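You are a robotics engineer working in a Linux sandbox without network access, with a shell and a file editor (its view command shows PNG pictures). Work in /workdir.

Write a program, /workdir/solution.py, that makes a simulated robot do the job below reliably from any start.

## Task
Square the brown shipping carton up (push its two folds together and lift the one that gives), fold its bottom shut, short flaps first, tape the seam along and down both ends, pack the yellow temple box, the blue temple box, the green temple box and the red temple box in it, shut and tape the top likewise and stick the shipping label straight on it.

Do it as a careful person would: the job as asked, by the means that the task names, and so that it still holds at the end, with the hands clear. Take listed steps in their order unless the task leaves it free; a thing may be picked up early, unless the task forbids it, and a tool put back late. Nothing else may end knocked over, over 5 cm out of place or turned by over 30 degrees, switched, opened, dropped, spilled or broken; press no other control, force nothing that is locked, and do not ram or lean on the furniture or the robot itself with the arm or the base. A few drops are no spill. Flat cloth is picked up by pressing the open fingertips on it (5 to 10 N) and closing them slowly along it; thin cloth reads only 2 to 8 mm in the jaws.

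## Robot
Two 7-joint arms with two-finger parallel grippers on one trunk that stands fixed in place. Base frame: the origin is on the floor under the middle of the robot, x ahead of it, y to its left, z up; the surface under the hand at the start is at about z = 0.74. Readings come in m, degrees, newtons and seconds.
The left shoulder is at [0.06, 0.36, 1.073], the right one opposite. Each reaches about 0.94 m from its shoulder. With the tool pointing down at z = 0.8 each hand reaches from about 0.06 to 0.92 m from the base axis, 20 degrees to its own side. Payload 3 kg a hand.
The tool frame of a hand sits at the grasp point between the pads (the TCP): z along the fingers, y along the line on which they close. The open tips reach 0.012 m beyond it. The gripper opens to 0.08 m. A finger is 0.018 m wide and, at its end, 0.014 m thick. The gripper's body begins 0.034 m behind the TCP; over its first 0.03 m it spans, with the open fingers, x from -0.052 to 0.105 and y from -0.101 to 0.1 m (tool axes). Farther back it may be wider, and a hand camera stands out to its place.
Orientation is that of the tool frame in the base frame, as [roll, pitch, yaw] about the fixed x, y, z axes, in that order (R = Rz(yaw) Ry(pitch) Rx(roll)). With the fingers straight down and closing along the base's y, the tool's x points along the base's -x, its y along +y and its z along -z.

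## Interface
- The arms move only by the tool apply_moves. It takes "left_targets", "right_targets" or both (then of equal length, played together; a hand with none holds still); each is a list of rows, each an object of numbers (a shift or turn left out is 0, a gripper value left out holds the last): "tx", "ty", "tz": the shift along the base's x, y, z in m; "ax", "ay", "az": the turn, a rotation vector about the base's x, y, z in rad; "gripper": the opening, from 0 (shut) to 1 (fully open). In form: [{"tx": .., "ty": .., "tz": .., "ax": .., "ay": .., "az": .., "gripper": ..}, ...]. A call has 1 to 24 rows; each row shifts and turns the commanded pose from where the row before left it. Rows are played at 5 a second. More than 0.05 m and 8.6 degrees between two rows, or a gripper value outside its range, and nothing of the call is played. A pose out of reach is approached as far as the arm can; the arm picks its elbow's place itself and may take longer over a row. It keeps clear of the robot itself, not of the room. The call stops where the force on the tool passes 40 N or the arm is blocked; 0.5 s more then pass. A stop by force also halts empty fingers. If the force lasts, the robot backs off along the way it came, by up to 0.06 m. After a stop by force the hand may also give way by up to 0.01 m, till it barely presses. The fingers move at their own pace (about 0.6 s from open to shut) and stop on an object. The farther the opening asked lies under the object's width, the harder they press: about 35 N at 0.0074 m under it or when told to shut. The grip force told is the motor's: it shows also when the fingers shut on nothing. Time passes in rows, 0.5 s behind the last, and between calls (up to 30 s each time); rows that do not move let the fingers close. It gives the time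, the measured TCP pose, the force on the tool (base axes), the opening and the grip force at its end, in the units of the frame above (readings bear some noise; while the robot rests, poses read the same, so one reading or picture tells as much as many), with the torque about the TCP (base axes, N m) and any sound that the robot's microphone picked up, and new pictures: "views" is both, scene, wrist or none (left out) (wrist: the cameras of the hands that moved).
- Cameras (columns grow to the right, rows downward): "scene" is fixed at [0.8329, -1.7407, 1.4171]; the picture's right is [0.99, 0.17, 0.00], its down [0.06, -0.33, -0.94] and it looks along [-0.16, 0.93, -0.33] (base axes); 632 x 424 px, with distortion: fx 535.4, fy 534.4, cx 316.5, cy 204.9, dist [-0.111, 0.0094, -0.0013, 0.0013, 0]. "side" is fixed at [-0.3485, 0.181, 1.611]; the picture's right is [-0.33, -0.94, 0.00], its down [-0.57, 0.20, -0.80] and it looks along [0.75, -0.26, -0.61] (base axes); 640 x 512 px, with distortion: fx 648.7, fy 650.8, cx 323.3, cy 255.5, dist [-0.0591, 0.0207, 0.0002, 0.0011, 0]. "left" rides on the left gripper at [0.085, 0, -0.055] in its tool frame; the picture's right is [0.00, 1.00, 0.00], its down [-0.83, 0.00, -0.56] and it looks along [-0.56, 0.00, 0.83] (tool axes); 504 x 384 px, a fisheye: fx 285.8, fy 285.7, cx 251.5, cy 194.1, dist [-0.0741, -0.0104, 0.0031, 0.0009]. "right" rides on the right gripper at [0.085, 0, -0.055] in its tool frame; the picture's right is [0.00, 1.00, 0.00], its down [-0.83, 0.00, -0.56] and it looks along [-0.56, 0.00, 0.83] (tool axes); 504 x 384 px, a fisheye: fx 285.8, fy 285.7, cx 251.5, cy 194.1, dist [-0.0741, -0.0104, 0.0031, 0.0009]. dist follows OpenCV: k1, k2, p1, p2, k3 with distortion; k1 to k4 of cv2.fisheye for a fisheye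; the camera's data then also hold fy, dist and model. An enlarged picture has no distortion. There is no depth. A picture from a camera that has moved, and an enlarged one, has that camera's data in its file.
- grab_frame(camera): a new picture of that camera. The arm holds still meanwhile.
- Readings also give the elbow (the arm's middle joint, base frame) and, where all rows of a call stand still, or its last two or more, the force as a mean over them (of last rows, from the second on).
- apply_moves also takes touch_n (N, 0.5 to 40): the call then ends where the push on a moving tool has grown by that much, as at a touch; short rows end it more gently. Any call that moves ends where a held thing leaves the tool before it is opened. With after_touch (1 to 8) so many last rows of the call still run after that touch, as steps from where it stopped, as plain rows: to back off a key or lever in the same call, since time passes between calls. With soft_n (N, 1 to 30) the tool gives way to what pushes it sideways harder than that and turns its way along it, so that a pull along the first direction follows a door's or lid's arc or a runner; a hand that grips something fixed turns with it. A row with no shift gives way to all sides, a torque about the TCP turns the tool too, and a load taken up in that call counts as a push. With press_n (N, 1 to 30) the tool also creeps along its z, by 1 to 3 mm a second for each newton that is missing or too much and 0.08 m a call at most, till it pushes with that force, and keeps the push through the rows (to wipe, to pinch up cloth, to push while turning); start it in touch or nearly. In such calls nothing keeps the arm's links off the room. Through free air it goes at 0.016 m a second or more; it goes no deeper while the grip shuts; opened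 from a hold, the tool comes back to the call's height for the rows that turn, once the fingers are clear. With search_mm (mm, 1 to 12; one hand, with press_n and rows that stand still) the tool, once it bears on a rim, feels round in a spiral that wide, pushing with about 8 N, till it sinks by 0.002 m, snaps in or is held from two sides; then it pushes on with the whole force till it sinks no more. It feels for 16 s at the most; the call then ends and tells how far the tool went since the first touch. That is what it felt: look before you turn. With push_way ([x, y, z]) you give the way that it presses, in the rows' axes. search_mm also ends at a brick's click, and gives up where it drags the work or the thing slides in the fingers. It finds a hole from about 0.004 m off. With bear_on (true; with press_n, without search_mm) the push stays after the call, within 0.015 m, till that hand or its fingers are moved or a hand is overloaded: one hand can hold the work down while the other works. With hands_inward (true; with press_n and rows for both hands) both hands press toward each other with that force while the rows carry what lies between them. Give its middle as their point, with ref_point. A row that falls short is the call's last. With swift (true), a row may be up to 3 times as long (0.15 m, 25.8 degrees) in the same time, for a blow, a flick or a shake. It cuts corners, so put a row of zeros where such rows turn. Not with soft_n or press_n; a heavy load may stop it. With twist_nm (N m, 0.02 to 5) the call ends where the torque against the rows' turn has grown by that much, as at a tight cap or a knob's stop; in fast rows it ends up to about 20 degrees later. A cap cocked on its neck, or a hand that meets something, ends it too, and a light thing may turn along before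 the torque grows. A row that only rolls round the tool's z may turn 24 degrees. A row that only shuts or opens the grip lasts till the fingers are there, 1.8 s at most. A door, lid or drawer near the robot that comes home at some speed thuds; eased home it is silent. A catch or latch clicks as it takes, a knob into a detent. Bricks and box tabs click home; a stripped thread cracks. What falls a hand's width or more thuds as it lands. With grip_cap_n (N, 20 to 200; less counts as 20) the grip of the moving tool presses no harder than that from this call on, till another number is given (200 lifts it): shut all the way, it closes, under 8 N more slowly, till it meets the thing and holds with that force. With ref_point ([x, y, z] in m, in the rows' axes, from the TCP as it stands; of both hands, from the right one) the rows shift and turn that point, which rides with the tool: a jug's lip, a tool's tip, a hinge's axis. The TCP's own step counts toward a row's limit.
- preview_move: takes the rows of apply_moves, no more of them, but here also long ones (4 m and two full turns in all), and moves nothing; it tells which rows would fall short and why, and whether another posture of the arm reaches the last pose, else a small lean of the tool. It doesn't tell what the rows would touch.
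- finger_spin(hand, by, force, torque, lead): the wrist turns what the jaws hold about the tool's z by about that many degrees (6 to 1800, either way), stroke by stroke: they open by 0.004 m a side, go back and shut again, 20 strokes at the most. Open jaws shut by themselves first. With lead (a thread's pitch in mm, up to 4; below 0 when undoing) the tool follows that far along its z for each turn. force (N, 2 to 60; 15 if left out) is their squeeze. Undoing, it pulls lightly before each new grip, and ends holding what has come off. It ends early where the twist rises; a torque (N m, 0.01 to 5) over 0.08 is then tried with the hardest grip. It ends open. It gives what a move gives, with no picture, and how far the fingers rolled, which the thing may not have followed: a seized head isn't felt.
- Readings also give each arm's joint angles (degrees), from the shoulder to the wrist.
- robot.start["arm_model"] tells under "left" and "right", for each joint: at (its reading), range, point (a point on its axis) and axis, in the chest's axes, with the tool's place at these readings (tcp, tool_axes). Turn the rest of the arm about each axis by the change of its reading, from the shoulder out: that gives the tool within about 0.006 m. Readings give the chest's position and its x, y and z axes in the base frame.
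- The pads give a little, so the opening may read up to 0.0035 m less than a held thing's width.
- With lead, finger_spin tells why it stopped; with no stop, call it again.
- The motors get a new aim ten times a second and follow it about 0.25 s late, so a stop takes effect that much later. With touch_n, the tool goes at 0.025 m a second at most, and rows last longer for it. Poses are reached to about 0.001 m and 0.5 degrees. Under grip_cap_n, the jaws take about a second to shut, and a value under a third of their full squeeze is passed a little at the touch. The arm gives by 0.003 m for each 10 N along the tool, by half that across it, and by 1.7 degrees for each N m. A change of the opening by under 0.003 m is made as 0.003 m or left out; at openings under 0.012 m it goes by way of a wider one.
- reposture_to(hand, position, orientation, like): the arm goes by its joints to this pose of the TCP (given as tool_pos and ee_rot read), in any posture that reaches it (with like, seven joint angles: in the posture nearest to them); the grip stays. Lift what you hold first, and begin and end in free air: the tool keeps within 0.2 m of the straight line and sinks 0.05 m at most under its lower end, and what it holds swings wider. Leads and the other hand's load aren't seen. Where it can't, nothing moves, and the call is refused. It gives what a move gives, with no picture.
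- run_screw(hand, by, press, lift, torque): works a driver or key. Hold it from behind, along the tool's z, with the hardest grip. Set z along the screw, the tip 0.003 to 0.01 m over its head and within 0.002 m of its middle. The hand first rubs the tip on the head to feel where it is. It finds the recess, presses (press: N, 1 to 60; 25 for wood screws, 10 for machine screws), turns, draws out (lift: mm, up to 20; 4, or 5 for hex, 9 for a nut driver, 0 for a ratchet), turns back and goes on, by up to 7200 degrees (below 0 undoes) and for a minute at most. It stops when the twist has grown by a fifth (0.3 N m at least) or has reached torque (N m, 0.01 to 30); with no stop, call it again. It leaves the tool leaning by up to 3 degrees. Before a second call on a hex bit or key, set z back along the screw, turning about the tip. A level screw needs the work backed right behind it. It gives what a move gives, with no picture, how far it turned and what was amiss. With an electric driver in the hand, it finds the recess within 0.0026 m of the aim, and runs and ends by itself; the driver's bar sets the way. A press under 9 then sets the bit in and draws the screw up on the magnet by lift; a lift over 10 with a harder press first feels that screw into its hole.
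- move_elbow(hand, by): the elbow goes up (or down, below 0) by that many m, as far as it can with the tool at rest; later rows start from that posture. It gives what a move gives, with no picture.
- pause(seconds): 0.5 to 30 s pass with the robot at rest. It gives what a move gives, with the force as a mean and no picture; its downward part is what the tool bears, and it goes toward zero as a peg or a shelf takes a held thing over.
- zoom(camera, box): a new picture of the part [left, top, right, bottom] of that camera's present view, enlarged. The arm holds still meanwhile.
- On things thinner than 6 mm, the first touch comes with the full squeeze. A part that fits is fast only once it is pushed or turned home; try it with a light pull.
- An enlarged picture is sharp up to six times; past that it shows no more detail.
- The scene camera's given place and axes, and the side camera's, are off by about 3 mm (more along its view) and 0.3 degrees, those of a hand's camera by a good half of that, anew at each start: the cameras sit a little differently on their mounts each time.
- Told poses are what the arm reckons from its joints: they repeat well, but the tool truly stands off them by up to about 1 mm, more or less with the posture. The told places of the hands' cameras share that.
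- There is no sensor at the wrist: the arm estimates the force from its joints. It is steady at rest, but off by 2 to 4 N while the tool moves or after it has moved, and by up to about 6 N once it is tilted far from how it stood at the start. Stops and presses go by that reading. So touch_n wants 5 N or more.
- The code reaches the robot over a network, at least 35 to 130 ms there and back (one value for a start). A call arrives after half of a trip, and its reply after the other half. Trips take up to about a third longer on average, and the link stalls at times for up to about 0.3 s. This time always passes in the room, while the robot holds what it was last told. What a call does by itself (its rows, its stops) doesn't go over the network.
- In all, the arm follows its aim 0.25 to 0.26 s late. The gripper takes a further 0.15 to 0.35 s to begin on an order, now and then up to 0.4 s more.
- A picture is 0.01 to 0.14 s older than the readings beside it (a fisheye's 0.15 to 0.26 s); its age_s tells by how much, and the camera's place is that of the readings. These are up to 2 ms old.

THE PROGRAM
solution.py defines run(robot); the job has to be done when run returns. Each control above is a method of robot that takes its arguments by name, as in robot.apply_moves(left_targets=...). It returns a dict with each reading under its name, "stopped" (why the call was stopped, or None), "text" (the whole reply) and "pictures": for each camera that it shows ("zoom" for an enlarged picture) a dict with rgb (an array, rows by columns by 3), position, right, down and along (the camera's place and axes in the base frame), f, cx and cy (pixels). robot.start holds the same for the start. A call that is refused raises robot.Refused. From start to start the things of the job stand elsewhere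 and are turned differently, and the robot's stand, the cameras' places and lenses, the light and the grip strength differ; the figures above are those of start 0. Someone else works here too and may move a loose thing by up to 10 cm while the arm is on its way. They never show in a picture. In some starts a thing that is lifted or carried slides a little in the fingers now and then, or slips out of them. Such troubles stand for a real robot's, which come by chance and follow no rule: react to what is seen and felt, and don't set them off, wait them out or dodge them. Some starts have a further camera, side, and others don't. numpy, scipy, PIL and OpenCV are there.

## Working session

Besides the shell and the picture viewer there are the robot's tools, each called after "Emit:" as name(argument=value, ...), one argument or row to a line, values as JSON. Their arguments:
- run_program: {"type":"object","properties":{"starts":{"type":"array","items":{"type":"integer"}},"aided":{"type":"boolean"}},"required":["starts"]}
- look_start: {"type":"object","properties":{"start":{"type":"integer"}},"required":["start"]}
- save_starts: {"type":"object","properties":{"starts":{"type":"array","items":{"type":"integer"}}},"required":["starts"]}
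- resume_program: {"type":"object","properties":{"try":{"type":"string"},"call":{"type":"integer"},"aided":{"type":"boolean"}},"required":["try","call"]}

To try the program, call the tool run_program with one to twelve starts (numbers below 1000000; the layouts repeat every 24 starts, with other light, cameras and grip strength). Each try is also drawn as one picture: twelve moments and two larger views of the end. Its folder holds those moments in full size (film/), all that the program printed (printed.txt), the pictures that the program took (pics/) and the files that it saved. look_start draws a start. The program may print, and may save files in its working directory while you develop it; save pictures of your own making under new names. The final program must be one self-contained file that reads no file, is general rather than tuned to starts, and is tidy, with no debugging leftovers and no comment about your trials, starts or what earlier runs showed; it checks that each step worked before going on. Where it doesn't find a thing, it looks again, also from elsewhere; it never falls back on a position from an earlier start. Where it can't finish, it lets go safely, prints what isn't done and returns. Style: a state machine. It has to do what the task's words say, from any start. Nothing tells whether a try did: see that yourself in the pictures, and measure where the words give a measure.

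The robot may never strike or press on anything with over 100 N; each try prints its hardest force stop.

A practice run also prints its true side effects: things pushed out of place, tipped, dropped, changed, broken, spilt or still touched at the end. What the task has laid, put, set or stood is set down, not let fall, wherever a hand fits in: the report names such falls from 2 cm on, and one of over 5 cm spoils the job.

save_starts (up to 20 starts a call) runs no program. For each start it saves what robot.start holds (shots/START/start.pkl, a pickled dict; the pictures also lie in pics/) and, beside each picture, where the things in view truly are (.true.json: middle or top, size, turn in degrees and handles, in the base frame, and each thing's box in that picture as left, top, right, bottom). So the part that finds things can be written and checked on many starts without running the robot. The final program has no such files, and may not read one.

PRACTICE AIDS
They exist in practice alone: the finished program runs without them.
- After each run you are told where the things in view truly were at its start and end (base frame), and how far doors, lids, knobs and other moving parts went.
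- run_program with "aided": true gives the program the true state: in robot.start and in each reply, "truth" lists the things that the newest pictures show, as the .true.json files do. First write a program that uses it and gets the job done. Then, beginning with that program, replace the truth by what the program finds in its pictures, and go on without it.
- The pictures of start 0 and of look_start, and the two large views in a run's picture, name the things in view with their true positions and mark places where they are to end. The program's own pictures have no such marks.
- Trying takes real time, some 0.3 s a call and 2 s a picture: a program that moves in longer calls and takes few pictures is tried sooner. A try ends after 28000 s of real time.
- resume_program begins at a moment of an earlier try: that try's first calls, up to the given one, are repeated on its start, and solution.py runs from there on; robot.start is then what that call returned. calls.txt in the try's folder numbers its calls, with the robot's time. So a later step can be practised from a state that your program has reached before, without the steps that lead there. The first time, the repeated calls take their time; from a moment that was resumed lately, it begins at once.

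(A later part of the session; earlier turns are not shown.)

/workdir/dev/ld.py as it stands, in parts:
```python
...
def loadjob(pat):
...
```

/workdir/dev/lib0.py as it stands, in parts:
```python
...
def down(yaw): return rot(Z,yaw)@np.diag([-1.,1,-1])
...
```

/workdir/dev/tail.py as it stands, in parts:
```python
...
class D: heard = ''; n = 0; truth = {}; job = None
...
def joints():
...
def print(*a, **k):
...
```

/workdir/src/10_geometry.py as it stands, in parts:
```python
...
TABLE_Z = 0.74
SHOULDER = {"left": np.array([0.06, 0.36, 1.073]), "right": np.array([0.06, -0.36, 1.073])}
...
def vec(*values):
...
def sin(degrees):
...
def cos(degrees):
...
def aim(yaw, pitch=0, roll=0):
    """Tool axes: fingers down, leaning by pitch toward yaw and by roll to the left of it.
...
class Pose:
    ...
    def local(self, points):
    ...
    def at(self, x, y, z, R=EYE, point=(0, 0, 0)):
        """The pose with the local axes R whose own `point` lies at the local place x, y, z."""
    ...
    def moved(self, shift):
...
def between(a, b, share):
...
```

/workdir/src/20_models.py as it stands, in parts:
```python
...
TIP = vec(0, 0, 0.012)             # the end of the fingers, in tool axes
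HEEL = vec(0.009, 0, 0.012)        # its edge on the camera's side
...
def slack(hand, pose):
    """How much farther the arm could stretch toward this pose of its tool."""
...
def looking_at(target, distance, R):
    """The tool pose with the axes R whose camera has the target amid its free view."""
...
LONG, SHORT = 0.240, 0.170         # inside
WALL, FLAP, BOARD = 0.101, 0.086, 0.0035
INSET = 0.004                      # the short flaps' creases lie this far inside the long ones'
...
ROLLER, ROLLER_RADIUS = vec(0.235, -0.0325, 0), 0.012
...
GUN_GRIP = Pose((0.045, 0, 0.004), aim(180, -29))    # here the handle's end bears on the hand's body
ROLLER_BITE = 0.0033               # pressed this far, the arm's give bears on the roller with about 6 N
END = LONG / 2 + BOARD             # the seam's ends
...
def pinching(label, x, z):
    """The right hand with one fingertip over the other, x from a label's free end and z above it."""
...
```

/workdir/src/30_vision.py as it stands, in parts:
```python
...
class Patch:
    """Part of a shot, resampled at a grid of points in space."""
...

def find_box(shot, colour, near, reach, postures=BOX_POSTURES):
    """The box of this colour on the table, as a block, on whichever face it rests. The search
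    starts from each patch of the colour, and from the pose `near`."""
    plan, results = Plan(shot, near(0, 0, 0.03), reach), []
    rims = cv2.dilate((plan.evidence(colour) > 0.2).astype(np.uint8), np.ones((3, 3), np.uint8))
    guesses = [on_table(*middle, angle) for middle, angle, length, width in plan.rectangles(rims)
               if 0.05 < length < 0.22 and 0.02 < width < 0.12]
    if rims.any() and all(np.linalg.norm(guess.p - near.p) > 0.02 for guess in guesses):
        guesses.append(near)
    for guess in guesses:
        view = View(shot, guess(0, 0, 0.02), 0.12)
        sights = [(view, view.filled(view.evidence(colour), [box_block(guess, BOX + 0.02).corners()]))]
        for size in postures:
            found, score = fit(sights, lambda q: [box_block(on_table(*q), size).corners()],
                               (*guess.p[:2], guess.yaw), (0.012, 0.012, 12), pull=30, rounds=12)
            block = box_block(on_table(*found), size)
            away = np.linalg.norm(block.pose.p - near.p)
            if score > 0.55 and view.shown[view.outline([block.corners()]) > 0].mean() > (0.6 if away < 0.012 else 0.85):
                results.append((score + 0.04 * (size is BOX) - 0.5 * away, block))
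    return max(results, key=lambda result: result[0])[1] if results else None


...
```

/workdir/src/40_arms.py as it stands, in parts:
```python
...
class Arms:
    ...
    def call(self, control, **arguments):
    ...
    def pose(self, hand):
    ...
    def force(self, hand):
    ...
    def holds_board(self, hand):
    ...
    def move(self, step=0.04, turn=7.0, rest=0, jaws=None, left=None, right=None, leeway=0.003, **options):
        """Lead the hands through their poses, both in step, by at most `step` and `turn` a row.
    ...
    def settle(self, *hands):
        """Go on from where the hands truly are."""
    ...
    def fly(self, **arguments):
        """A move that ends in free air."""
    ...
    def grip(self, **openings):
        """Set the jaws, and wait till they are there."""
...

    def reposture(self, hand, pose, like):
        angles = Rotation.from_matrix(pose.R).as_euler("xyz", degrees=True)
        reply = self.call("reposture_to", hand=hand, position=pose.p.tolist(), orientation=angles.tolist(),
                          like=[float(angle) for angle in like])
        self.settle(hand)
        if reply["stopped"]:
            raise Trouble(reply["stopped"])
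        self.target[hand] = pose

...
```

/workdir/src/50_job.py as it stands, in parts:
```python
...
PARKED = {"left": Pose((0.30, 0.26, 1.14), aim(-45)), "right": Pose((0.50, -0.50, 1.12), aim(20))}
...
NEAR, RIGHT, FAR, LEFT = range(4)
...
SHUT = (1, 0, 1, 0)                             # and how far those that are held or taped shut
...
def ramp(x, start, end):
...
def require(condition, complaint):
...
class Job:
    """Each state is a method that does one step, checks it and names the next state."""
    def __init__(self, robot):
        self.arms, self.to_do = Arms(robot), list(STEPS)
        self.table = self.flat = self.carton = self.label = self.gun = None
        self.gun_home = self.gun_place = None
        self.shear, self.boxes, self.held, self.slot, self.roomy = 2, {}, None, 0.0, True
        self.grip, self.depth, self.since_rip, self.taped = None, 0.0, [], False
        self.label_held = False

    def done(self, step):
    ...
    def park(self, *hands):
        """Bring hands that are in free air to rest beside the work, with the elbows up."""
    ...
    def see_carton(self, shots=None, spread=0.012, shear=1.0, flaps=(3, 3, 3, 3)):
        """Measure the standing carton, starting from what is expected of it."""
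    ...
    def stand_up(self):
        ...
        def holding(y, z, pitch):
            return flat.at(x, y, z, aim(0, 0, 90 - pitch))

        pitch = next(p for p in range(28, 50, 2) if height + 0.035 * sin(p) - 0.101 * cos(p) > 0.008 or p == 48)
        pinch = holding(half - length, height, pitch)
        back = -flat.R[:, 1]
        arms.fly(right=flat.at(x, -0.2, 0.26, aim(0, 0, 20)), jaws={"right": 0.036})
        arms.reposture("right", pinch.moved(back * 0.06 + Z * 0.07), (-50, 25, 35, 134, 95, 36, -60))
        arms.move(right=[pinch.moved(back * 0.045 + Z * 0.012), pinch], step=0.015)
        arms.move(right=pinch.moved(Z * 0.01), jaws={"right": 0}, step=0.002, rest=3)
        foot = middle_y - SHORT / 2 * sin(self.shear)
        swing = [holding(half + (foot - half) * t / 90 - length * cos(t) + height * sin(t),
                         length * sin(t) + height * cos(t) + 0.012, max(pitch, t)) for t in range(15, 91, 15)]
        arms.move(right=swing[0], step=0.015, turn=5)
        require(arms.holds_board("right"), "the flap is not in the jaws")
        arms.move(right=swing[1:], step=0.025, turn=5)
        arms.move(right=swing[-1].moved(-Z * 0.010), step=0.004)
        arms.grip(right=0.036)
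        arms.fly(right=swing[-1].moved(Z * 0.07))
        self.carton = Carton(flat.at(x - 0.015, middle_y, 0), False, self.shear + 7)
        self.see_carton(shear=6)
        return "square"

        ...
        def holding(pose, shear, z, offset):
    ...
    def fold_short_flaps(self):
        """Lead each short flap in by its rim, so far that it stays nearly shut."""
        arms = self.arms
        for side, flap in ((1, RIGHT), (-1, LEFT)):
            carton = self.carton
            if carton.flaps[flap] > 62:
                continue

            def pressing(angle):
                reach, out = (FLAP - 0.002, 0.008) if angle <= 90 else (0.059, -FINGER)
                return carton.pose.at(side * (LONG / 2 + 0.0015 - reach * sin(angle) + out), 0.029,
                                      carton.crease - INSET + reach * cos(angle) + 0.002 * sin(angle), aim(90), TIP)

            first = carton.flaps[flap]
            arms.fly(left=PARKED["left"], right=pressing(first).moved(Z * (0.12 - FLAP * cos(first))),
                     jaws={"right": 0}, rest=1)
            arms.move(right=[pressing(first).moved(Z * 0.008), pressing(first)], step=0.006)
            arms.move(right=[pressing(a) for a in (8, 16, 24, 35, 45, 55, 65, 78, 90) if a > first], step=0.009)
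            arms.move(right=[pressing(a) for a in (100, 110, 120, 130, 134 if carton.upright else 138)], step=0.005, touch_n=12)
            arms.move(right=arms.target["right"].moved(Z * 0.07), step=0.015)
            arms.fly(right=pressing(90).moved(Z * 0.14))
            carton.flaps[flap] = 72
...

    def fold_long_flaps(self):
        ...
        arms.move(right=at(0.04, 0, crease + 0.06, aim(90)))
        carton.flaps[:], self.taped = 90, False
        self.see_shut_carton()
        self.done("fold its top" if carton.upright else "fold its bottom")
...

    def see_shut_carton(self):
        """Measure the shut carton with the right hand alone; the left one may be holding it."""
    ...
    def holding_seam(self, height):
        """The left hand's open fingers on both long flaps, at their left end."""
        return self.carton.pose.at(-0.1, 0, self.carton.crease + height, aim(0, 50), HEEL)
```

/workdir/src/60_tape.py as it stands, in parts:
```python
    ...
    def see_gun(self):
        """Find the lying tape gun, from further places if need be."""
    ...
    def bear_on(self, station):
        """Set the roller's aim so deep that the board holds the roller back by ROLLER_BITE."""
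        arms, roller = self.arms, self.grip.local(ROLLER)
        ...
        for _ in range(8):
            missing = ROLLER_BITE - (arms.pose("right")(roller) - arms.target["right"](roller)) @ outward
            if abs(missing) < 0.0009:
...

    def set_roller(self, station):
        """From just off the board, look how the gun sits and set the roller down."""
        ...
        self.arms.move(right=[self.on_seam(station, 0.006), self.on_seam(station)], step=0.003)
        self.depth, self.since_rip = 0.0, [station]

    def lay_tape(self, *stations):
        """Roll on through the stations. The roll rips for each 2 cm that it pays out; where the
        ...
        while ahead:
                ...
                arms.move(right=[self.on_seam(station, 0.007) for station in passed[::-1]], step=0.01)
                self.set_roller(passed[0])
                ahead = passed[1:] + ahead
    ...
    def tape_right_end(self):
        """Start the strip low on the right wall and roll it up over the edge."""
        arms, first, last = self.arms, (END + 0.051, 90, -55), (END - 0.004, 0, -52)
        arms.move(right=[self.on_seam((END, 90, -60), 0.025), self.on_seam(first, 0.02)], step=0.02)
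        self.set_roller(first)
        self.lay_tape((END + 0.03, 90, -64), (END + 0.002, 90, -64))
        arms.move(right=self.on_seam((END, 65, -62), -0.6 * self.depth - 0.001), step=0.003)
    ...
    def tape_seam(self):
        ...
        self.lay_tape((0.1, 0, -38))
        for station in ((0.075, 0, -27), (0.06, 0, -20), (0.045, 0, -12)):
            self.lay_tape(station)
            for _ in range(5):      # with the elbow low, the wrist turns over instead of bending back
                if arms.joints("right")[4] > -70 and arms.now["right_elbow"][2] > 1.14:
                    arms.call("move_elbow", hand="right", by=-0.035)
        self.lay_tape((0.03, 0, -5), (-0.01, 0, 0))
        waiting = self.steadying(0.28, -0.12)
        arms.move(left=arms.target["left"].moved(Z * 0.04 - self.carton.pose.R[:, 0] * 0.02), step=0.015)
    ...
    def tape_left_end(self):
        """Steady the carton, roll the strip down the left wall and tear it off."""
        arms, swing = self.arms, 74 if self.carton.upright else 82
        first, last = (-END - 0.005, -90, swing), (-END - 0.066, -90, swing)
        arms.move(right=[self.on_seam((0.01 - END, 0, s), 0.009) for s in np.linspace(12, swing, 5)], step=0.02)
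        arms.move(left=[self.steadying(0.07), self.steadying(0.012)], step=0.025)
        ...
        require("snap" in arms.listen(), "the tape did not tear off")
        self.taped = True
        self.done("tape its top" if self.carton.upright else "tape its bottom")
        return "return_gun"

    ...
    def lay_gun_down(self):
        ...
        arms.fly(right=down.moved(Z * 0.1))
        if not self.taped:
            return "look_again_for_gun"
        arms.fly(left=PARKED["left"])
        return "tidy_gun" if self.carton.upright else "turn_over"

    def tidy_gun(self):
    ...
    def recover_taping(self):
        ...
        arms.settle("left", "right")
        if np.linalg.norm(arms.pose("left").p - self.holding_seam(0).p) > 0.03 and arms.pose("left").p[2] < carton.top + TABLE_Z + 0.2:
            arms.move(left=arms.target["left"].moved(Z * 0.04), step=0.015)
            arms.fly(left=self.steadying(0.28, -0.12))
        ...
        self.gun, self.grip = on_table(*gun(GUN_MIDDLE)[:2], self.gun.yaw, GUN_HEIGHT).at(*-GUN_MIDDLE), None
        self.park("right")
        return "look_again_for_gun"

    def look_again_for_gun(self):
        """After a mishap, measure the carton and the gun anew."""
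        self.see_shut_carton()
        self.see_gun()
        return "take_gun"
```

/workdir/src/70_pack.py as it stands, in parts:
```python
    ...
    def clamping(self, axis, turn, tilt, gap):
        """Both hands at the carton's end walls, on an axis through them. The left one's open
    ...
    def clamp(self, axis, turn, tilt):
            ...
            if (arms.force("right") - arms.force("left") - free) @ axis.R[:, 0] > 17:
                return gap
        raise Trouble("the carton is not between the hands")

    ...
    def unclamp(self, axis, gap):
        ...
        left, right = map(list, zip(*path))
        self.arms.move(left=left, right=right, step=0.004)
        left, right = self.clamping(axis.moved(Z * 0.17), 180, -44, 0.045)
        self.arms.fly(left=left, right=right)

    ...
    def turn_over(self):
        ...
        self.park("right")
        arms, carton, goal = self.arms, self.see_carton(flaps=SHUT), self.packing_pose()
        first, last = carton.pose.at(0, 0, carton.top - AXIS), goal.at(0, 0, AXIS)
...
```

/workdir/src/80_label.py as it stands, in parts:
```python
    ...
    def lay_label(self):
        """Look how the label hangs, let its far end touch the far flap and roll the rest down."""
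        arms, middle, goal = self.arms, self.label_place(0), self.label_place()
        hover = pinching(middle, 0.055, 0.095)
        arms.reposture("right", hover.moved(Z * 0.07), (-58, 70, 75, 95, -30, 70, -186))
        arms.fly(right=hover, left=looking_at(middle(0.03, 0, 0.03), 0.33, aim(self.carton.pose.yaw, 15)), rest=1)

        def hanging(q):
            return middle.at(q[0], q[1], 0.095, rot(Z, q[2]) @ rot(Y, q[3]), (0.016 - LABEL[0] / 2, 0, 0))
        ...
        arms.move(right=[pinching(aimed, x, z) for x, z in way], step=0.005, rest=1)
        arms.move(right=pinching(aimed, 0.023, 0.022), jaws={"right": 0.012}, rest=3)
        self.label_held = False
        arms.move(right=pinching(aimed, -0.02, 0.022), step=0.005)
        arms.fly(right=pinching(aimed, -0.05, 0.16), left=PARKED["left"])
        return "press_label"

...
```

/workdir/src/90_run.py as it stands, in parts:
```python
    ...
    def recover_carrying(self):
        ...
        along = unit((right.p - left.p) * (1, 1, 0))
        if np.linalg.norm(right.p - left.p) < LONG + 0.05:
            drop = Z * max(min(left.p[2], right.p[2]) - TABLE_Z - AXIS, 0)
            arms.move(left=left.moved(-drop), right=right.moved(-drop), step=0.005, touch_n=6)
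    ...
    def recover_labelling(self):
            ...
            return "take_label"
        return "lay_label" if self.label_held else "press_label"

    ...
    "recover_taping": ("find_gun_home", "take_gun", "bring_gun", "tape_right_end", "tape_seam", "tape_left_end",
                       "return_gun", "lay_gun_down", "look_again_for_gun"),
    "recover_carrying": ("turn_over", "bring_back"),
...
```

```bash
cd /workdir; grep -h MOVED runs/07*/out.txt runs/069*/out.txt | cut -c1-140; python3 - <<'E'
import re
def sub(f, a, b):
    s=open(f).read(); assert s.count(a)==1, (f, a[:60], s.count(a)); open(f,'w').write(s.replace(a,b))
J,T,P,L,R,A,V,M=['src/'+n for n in ('50_job.py','60_tape.py','70_pack.py','80_label.py','90_run.py','40_arms.py','30_vision.py','20_models.py')]
# stand_up: hook first
sub(J,'''        arms.move(right=pinch.moved(Z * 0.01), jaws={"right": 0}, step=0.002, rest=3)
        foot = middle_y - SHORT / 2 * sin(self.shear)
        swing = [holding(half + (foot - half) * t / 90 - length * cos(t) + height * sin(t),
                         length * sin(t) + height * cos(t) + 0.012, max(pitch, t)) for t in range(15, 91, 15)]
        arms.move(right=swing[0], step=0.015, turn=5)
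        require(arms.holds_board("right"), "the flap is not in the jaws")
        arms.move(right=swing[1:], step=0.025, turn=5)
''','''        foot = middle_y - SHORT / 2 * sin(self.shear)
        swing = [holding(half + (foot - half) * ramp(t, 24, 90) - length * cos(t) + height * sin(t),
                         length * sin(t) + height * cos(t) + 0.012 * ramp(t, 8, 60), max(pitch, t))
                 for t in (8, 16, 24, 35, 45, 60, 75, 90)]
        arms.grip(right=0.015)      # shut at once, the slanting jaws would crease the flap
        arms.move(right=swing[:3], step=0.012)
        arms.grip(right=0)
        require(arms.holds_board("right"), "the flap is not in the jaws")
        arms.move(right=swing[3:], step=0.025, turn=5)
''')
# short flaps
sub(J,'''                return carton.pose.at(side * (LONG / 2 + 0.0015 - reach * sin(angle) + out), 0.029,
                                      carton.crease - INSET + reach * cos(angle) + 0.002 * sin(angle), aim(90), TIP)

            first = carton.flaps[flap]
''','''                return carton.pose.at(side * (LONG / 2 + 0.0015 - reach * sin(angle) + out), y,
                                      carton.crease - INSET + reach * cos(angle) + 0.002 * sin(angle), aim(90, -12), TIP)

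            first = carton.flaps[flap]
            y = 0.017 + FLAP / 2 * (sin(carton.flaps[NEAR]) - sin(carton.flaps[FAR]))      # between the long flaps
''')
sub(J,'''            arms.move(right=[pressing(a) for a in (8, 16, 24, 35, 45, 55, 65, 78, 90) if a > first], step=0.009)
''','''            arms.move(right=[pressing(a) for a in (8, 16, 24, 35, 45) if a > first] or pressing(first), step=0.009)
            require(not arms.move(right=[pressing(a) for a in (55, 65, 78, 90) if a > first], step=0.005, touch_n=13),
                    "the hand does not pass between the long flaps")
''')
sub(J,'''        carton.flaps[:], self.taped = 90, False
''','''        carton.flaps[:], self.taped, self.strips = 90, False, 0
''')
sub(J,'''        self.grip, self.depth, self.since_rip, self.taped = None, 0.0, [], False
        self.label_held = False
''','''        self.grip, self.depth, self.bite, self.since_rip, self.taped, self.strips = None, 0.0, ROLLER_BITE, [], False, 0
        self.clamped = self.label_held = False
''')
# reposture by way of a halfway pose
sub(A,'''    def reposture(self, hand, pose, like):
        angles = Rotation.from_matrix(pose.R).as_euler("xyz", degrees=True)
        reply = self.call("reposture_to", hand=hand, position=pose.p.tolist(), orientation=angles.tolist(),
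                          like=[float(angle) for angle in like])
        self.settle(hand)
''','''    def reposture(self, hand, pose, like, halvings=2):
        """Go by the joints to a pose; where the robot finds no way, by way of a pose halfway."""
        angles = Rotation.from_matrix(pose.R).as_euler("xyz", degrees=True)
        try:
            reply = self.call("reposture_to", hand=hand, position=pose.p.tolist(), orientation=angles.tolist(),
                              like=[float(angle) for angle in like])
        except Trouble:
            if not halvings:
                raise
            halfway = between(self.pose(hand), pose, 0.5).moved(Z * 0.03)
            self.reposture(hand, halfway, np.add(self.joints(hand), like) / 2, halvings - 1)
            return self.reposture(hand, pose, like, halvings - 1)
        self.settle(hand)
''')
# tape
sub(T,'''missing = ROLLER_BITE - (''','''missing = self.bite - (''')
sub(T,'''holds the roller back by ROLLER_BITE."""''','''holds the roller back by its bite."""''')
sub(T,'''    def set_roller(self, station):''','''    def set_roller(self, station, bite):''')
sub(T,'''        self.depth, self.since_rip = 0.0, [station]
''','''        self.depth, self.bite, self.since_rip = 0.0, bite, [station]
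''')
sub(T,'''self.set_roller(passed[0])''','''self.set_roller(passed[0], self.bite)''')
sub(T,'''        self.set_roller(first)
        self.lay_tape((END + 0.03''','''        self.set_roller(first, ROLLER_BITE)
        self.lay_tape((END + 0.03''')
sub(T,'''        arms, first, last = self.arms, (END + 0.051, 90, -55), (END - 0.004, 0, -52)
''','''        arms, last = self.arms, (END - 0.004, 0, -52)
        first = (END + (0.047 if self.carton.upright else 0.051), 90, -55)
''')
sub(T,'''        for station in ((0.075, 0, -27), (0.06, 0, -20), (0.045, 0, -12)):
            self.lay_tape(station)
            for _ in range(5):      # with the elbow low, the wrist turns over instead of bending back
                if arms.joints("right")[4] > -70 and arms.now["right_elbow"][2] > 1.14:
                    arms.call("move_elbow", hand="right", by=-0.035)
        self.lay_tape((0.03, 0, -5), (-0.01, 0, 0))
''','''        for station in ((0.075, 0, -27), (0.06, 0, -20), (0.045, 0, -12), (0.03, 0, -5), (0.015, 0, -3)):
            self.lay_tape(station)
            for _ in range(5):      # with the elbow low, the wrist turns over instead of bending back
                turned, bent = arms.joints("right")[4:6]
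                if ((turned > -70 and station[0] > 0.04) or bent < 9) and arms.now["right_elbow"][2] > 1.14:
                    arms.call("move_elbow", hand="right", by=-0.035)
        self.lay_tape((-0.01, 0, 0))
        require(arms.joints("right")[5] > -15, "the right wrist bends the wrong way")
''')
sub(T,'''        arms, swing = self.arms, 74 if self.carton.upright else 82
        first, last = (-END - 0.005, -90, swing), (-END - 0.066, -90, swing)
''','''        arms = self.arms
        swing, tail, bite = (74, 0.047, 0.0046) if self.carton.upright else (82, 0.062, 0.0031)
        first, last = (-END - 0.005, -90, swing), (-END - tail, -90, swing)
''')
sub(T,'''        self.set_roller(first)
        self.lay_tape(last)''','''        self.set_roller(first, bite)
        self.lay_tape(last)''')
sub(T,'''        self.taped = True
        self.done("tape its top" if self.carton.upright else "tape its bottom")
''','''        self.taped = True
''')
sub(T,'''        if not self.taped:
            return "look_again_for_gun"
        arms.fly(left=PARKED["left"])
        return "tidy_gun" if self.carton.upright else "turn_over"
''','''        return "check_tape" if self.taped else "look_again_for_gun"

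    def check_tape(self):
        """Look at the strip from both ends. One with gaps gets another over it."""
        arms, carton = self.arms, self.carton
        self.park("right")
        arms.fly(left=PARKED["left"])
        arms.fly(right=looking_at(carton.pose(END, 0, carton.top), 0.36, aim(carton.pose.yaw + 160, 20)),
                 left=looking_at(carton.pose(0, 0, carton.top), 0.46, aim(self.table.yaw, 25)), rest=1)
        shots, self.strips = [arms.shot(hand) for hand in SHOULDER], self.strips + 1
        if bare_length(shots, self.see_carton(shots, flaps=SHUT)) < 0.015:
            self.done("tape its top" if carton.upright else "tape its bottom")
        elif self.strips < 3:
            self.taped = False
            return "look_again_for_gun"
        return "tidy_gun" if carton.upright else "turn_over"
''')
sub(T,'''        """After a mishap, measure the carton and the gun anew."""
        self.see_shut_carton()
        self.see_gun()
''','''        """After a mishap, measure the carton and the gun anew, and hold the seam shut again."""
        arms = self.arms
        self.park("right")
        if self.holds_seam():
            self.see_shut_carton()
        else:
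            self.park("left")
            if min(self.see_carton(spread=0.02, flaps=(15, 0, 15, 0)).flaps) < 78:
                return "recover_folding"
            self.carton.flaps[:] = 90
            arms.fly(left=self.carton.pose.at(-0.2, 0, self.carton.crease + 0.15, aim(0, 45)), jaws={"left": 0.048})
            arms.move(left=self.holding_seam(0.03), step=0.025)
            arms.move(left=self.holding_seam(-0.008), step=0.007)
        self.see_gun()
''')
sub(T,'''        if np.linalg.norm(arms.pose("left").p - self.holding_seam(0).p) > 0.03 and arms.pose("left").p[2] < carton.top + TABLE_Z + 0.2:
''','''        if not self.holds_seam() and arms.pose("left").p[2] < carton.top + TABLE_Z + 0.2:
''')
sub(T,'''        self.park("right")
        return "look_again_for_gun"

    def look_again''','''        return "look_again_for_gun"

    def look_again''')
sub(J,'''aim(0, 50), HEEL)
''','''aim(0, 50), HEEL)

    def holds_seam(self):
        return np.linalg.norm(self.arms.pose("left").p - self.holding_seam(0).p) < 0.02
''')
sub(V,'''def find_box(''','''def bare_length(shots, carton):
    """How much of the tape's way over the carton shows no tape, which is more saturated than the board."""
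    y, way = np.meshgrid(np.arange(-0.06, 0.061, 0.002), np.arange(-0.155, 0.156, 0.01))
    points = carton.pose(np.dstack([np.clip(way, -END, END), y, carton.top - np.maximum(np.abs(way) - END, 0)]))
    taped = np.zeros(len(way), bool)
    for shot in shots:
        patch = Patch(shot, points)
        middle, sides = (np.median(patch.saturation[:, part], axis=1) for part in (np.abs(y[0]) < 0.013, np.abs(y[0]) > 0.037))
        facing = (np.abs(way[:, 0]) < END) | (way[:, 0] * carton.pose.local(shot.pose.p)[0] > 0)
        taped |= facing & (middle > sides + 0.15)
    return 0.01 * np.sum(~taped)


def find_box(''')
sub(M,'''pressed this far, the arm's give bears on the roller with about 6 N''','''pressed this far, the arm's give bears on the roller with 6 N or more''')
# carrying
sub(P,'''        self.park("right")
        arms, carton, goal = self.arms, self.see_carton(flaps=SHUT)''','''        arms, carton, goal = self.arms, self.see_carton(flaps=SHUT)''')
sub(P,'''                return gap
''','''                self.clamped = True
                return gap
''')
sub(P,'''        self.arms.move(left=left, right=right, step=0.004)
        left, right = self.clamping(axis.moved(Z * 0.17)''','''        self.arms.move(left=left, right=right, step=0.004)
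        self.clamped = False
        left, right = self.clamping(axis.moved(Z * 0.17)''')
sub(R,'''        if np.linalg.norm(right.p - left.p) < LONG + 0.05:
''','''        if self.clamped:
            self.clamped = False
''')
# label
sub(L,'''        arms.move(right=pinching(aimed, 0.023, 0.022), jaws={"right": 0.012}, rest=3)
        self.label_held = False
        arms.move(right=pinching(aimed, -0.02, 0.022), step=0.005)
        arms.fly(right=pinching(aimed, -0.05, 0.16), left=PARKED["left"])
''','''        holding = [goal.at(x, 0, z, aim(180, 34), HEEL) for x, z in ((0.075, 0.06), (0.046, 0.008), (0.046, -0.008))]
        arms.move(left=holding[:2], jaws={"left": 0}, step=0.02, rest=1)
        require(arms.move(left=holding[2], step=0.002, touch_n=8), "the carton's top is not felt")
        arms.move(right=pinching(aimed, 0.023, 0.022), jaws={"right": 0.012}, rest=3)
        self.label_held = False
        arms.move(right=pinching(aimed, -0.02, 0.022), step=0.005)
        arms.fly(right=pinching(aimed, -0.05, 0.16), left=holding[0].moved(Z * 0.06))
        arms.fly(left=PARKED["left"])
''')
sub(L,'''let its far end touch the far flap and roll the rest down."""''','''let its far end touch the far flap and roll the rest down.
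        The left hand holds it there while the right one's finger comes off the glue."""''')
sub(L,'''        arms.fly(right=hover, left=looking_at(middle(0.03, 0, 0.03), 0.33, aim(self.carton.pose.yaw, 15)), rest=1)
''','''        arms.fly(right=hover, left=looking_at(middle(0.03, 0, 0.03), 0.33, aim(self.carton.pose.yaw, 15)),
                 jaws={"right": 0}, rest=1)
''')
sub(R,'''        return "lay_label" if self.label_held else "press_label"''','''        self.label_held = not self.label_held      # it is not where it was thought to be
        return "lay_label" if self.label_held else "press_label"''')
sub(R,'''"return_gun", "lay_gun_down", "look_again_for_gun"),''','''"return_gun", "lay_gun_down", "check_tape", "look_again_for_gun"),''')
E
cat >> dev/tail.py <<'E'
_bl = bare_length
def bare_length(shots, c):
    r = _bl(shots, c); print(f"  {D.n} bare {r * 1000:.0f}"); return r
_bo = Job.bear_on
def bo(s, st):
    try: return _bo(s, st)
    finally:
        if st[1] == -90 or st[1] == 90: print(f"    {D.n} bear {st[0] * 1000:.0f} {lag(s, st)} d{s.depth * 1000:.1f}")
def lag(s, st):
    a = s.arms; r = s.grip.local(ROLLER); n = s.carton.pose.R @ vec(sin(st[1]), 0, cos(st[1]))
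    return f"lag{(a.pose('right')(r) - a.target['right'](r)) @ n * 1000:.1f} F{a.force('right') @ n:.1f}"
Job.bear_on = bo
_sr = Job.set_roller
def sr(s, st, bite):
    old = Job.see_gun_in_hand
    def spy(s): print(f"    {D.n} free {lag(s, st)}"); return old(s)
    Job.see_gun_in_hand = spy
    try: return _sr(s, st, bite)
    finally: Job.see_gun_in_hand = old
Job.set_roller = sr
E
Q=1 ./build.sh; python3 - <<'E'
exec(open("/workdir/dev/ld.py").read())
for s in (0,1,6,9,10):
    j=loadjob(f'runs/075_start{s}/st_0*_fold_short_flaps.pkl'); c=j.carton
    print(s,[int(1000*slack('right',c.pose.at(x,0.017,z,aim(90,-12),TIP))) for x,z in ((.13,.3),(.13,.267),(-.13,.3))])
E
```

```text
  283 boxes MOVED red[-27 -48 0] r[-0 -0]0
  276 boxes MOVED green[-92 -68 0] g[2 -0]0 r[-1 -2]0
  224 boxes MOVED blue[38 45 0] b[-0 2]0 g[-3 3]0 r[-4 2]0
  299 boxes MOVED red[-18 -6 0] r[-3 2]0
  296 boxes MOVED red[18 -27 0] r[1 -2]0
  307 boxes MOVED red[-66 -41 0] r[1 -4]-0
resume=
2017 solution.py
0 [105, 115, 173]
1 [115, 125, 210]
6 [17, 26, 104]
9 [101, 111, 175]
10 [79, 88, 140]
```

```bash
cd /workdir && ls && wc -l src/*.py && cat build.sh && ls runs 2>/dev/null | tail -5
```

```text
__pycache__
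build.sh
dev
pics
runs
shots
solution.py
src
start0
  134 src/10_geometry.py
  155 src/20_models.py
  297 src/30_vision.py
  117 src/40_arms.py
  321 src/50_job.py
  295 src/60_tape.py
  320 src/70_pack.py
  105 src/80_label.py
  108 src/90_run.py
 1852 total
#!/bin/bash
# build.sh [resume_try call] ; env STOP, START ; FINAL=1 for the clean file
cd /workdir; cat src/[1-9]*.py > solution.py
if [ -z "$FINAL" ]; then
  cat dev/tail.py >> solution.py
  R=""; if [ -n "$1" ]; then R=$(ls /workdir/runs/$1*/st_$(printf %03d $2)_*.pkl | tail -1); fi
  echo "RESUME='$R'; STOP='$STOP'; START='$START'; QUIET=bool('$Q')" >> solution.py; echo "resume=$R"
  [ -f dev/exp.py ] && cat dev/exp.py >> solution.py
fi
python3 -m py_compile solution.py && wc -l solution.py
075_start1
075_start10
075_start2
075_start6
075_start9
```

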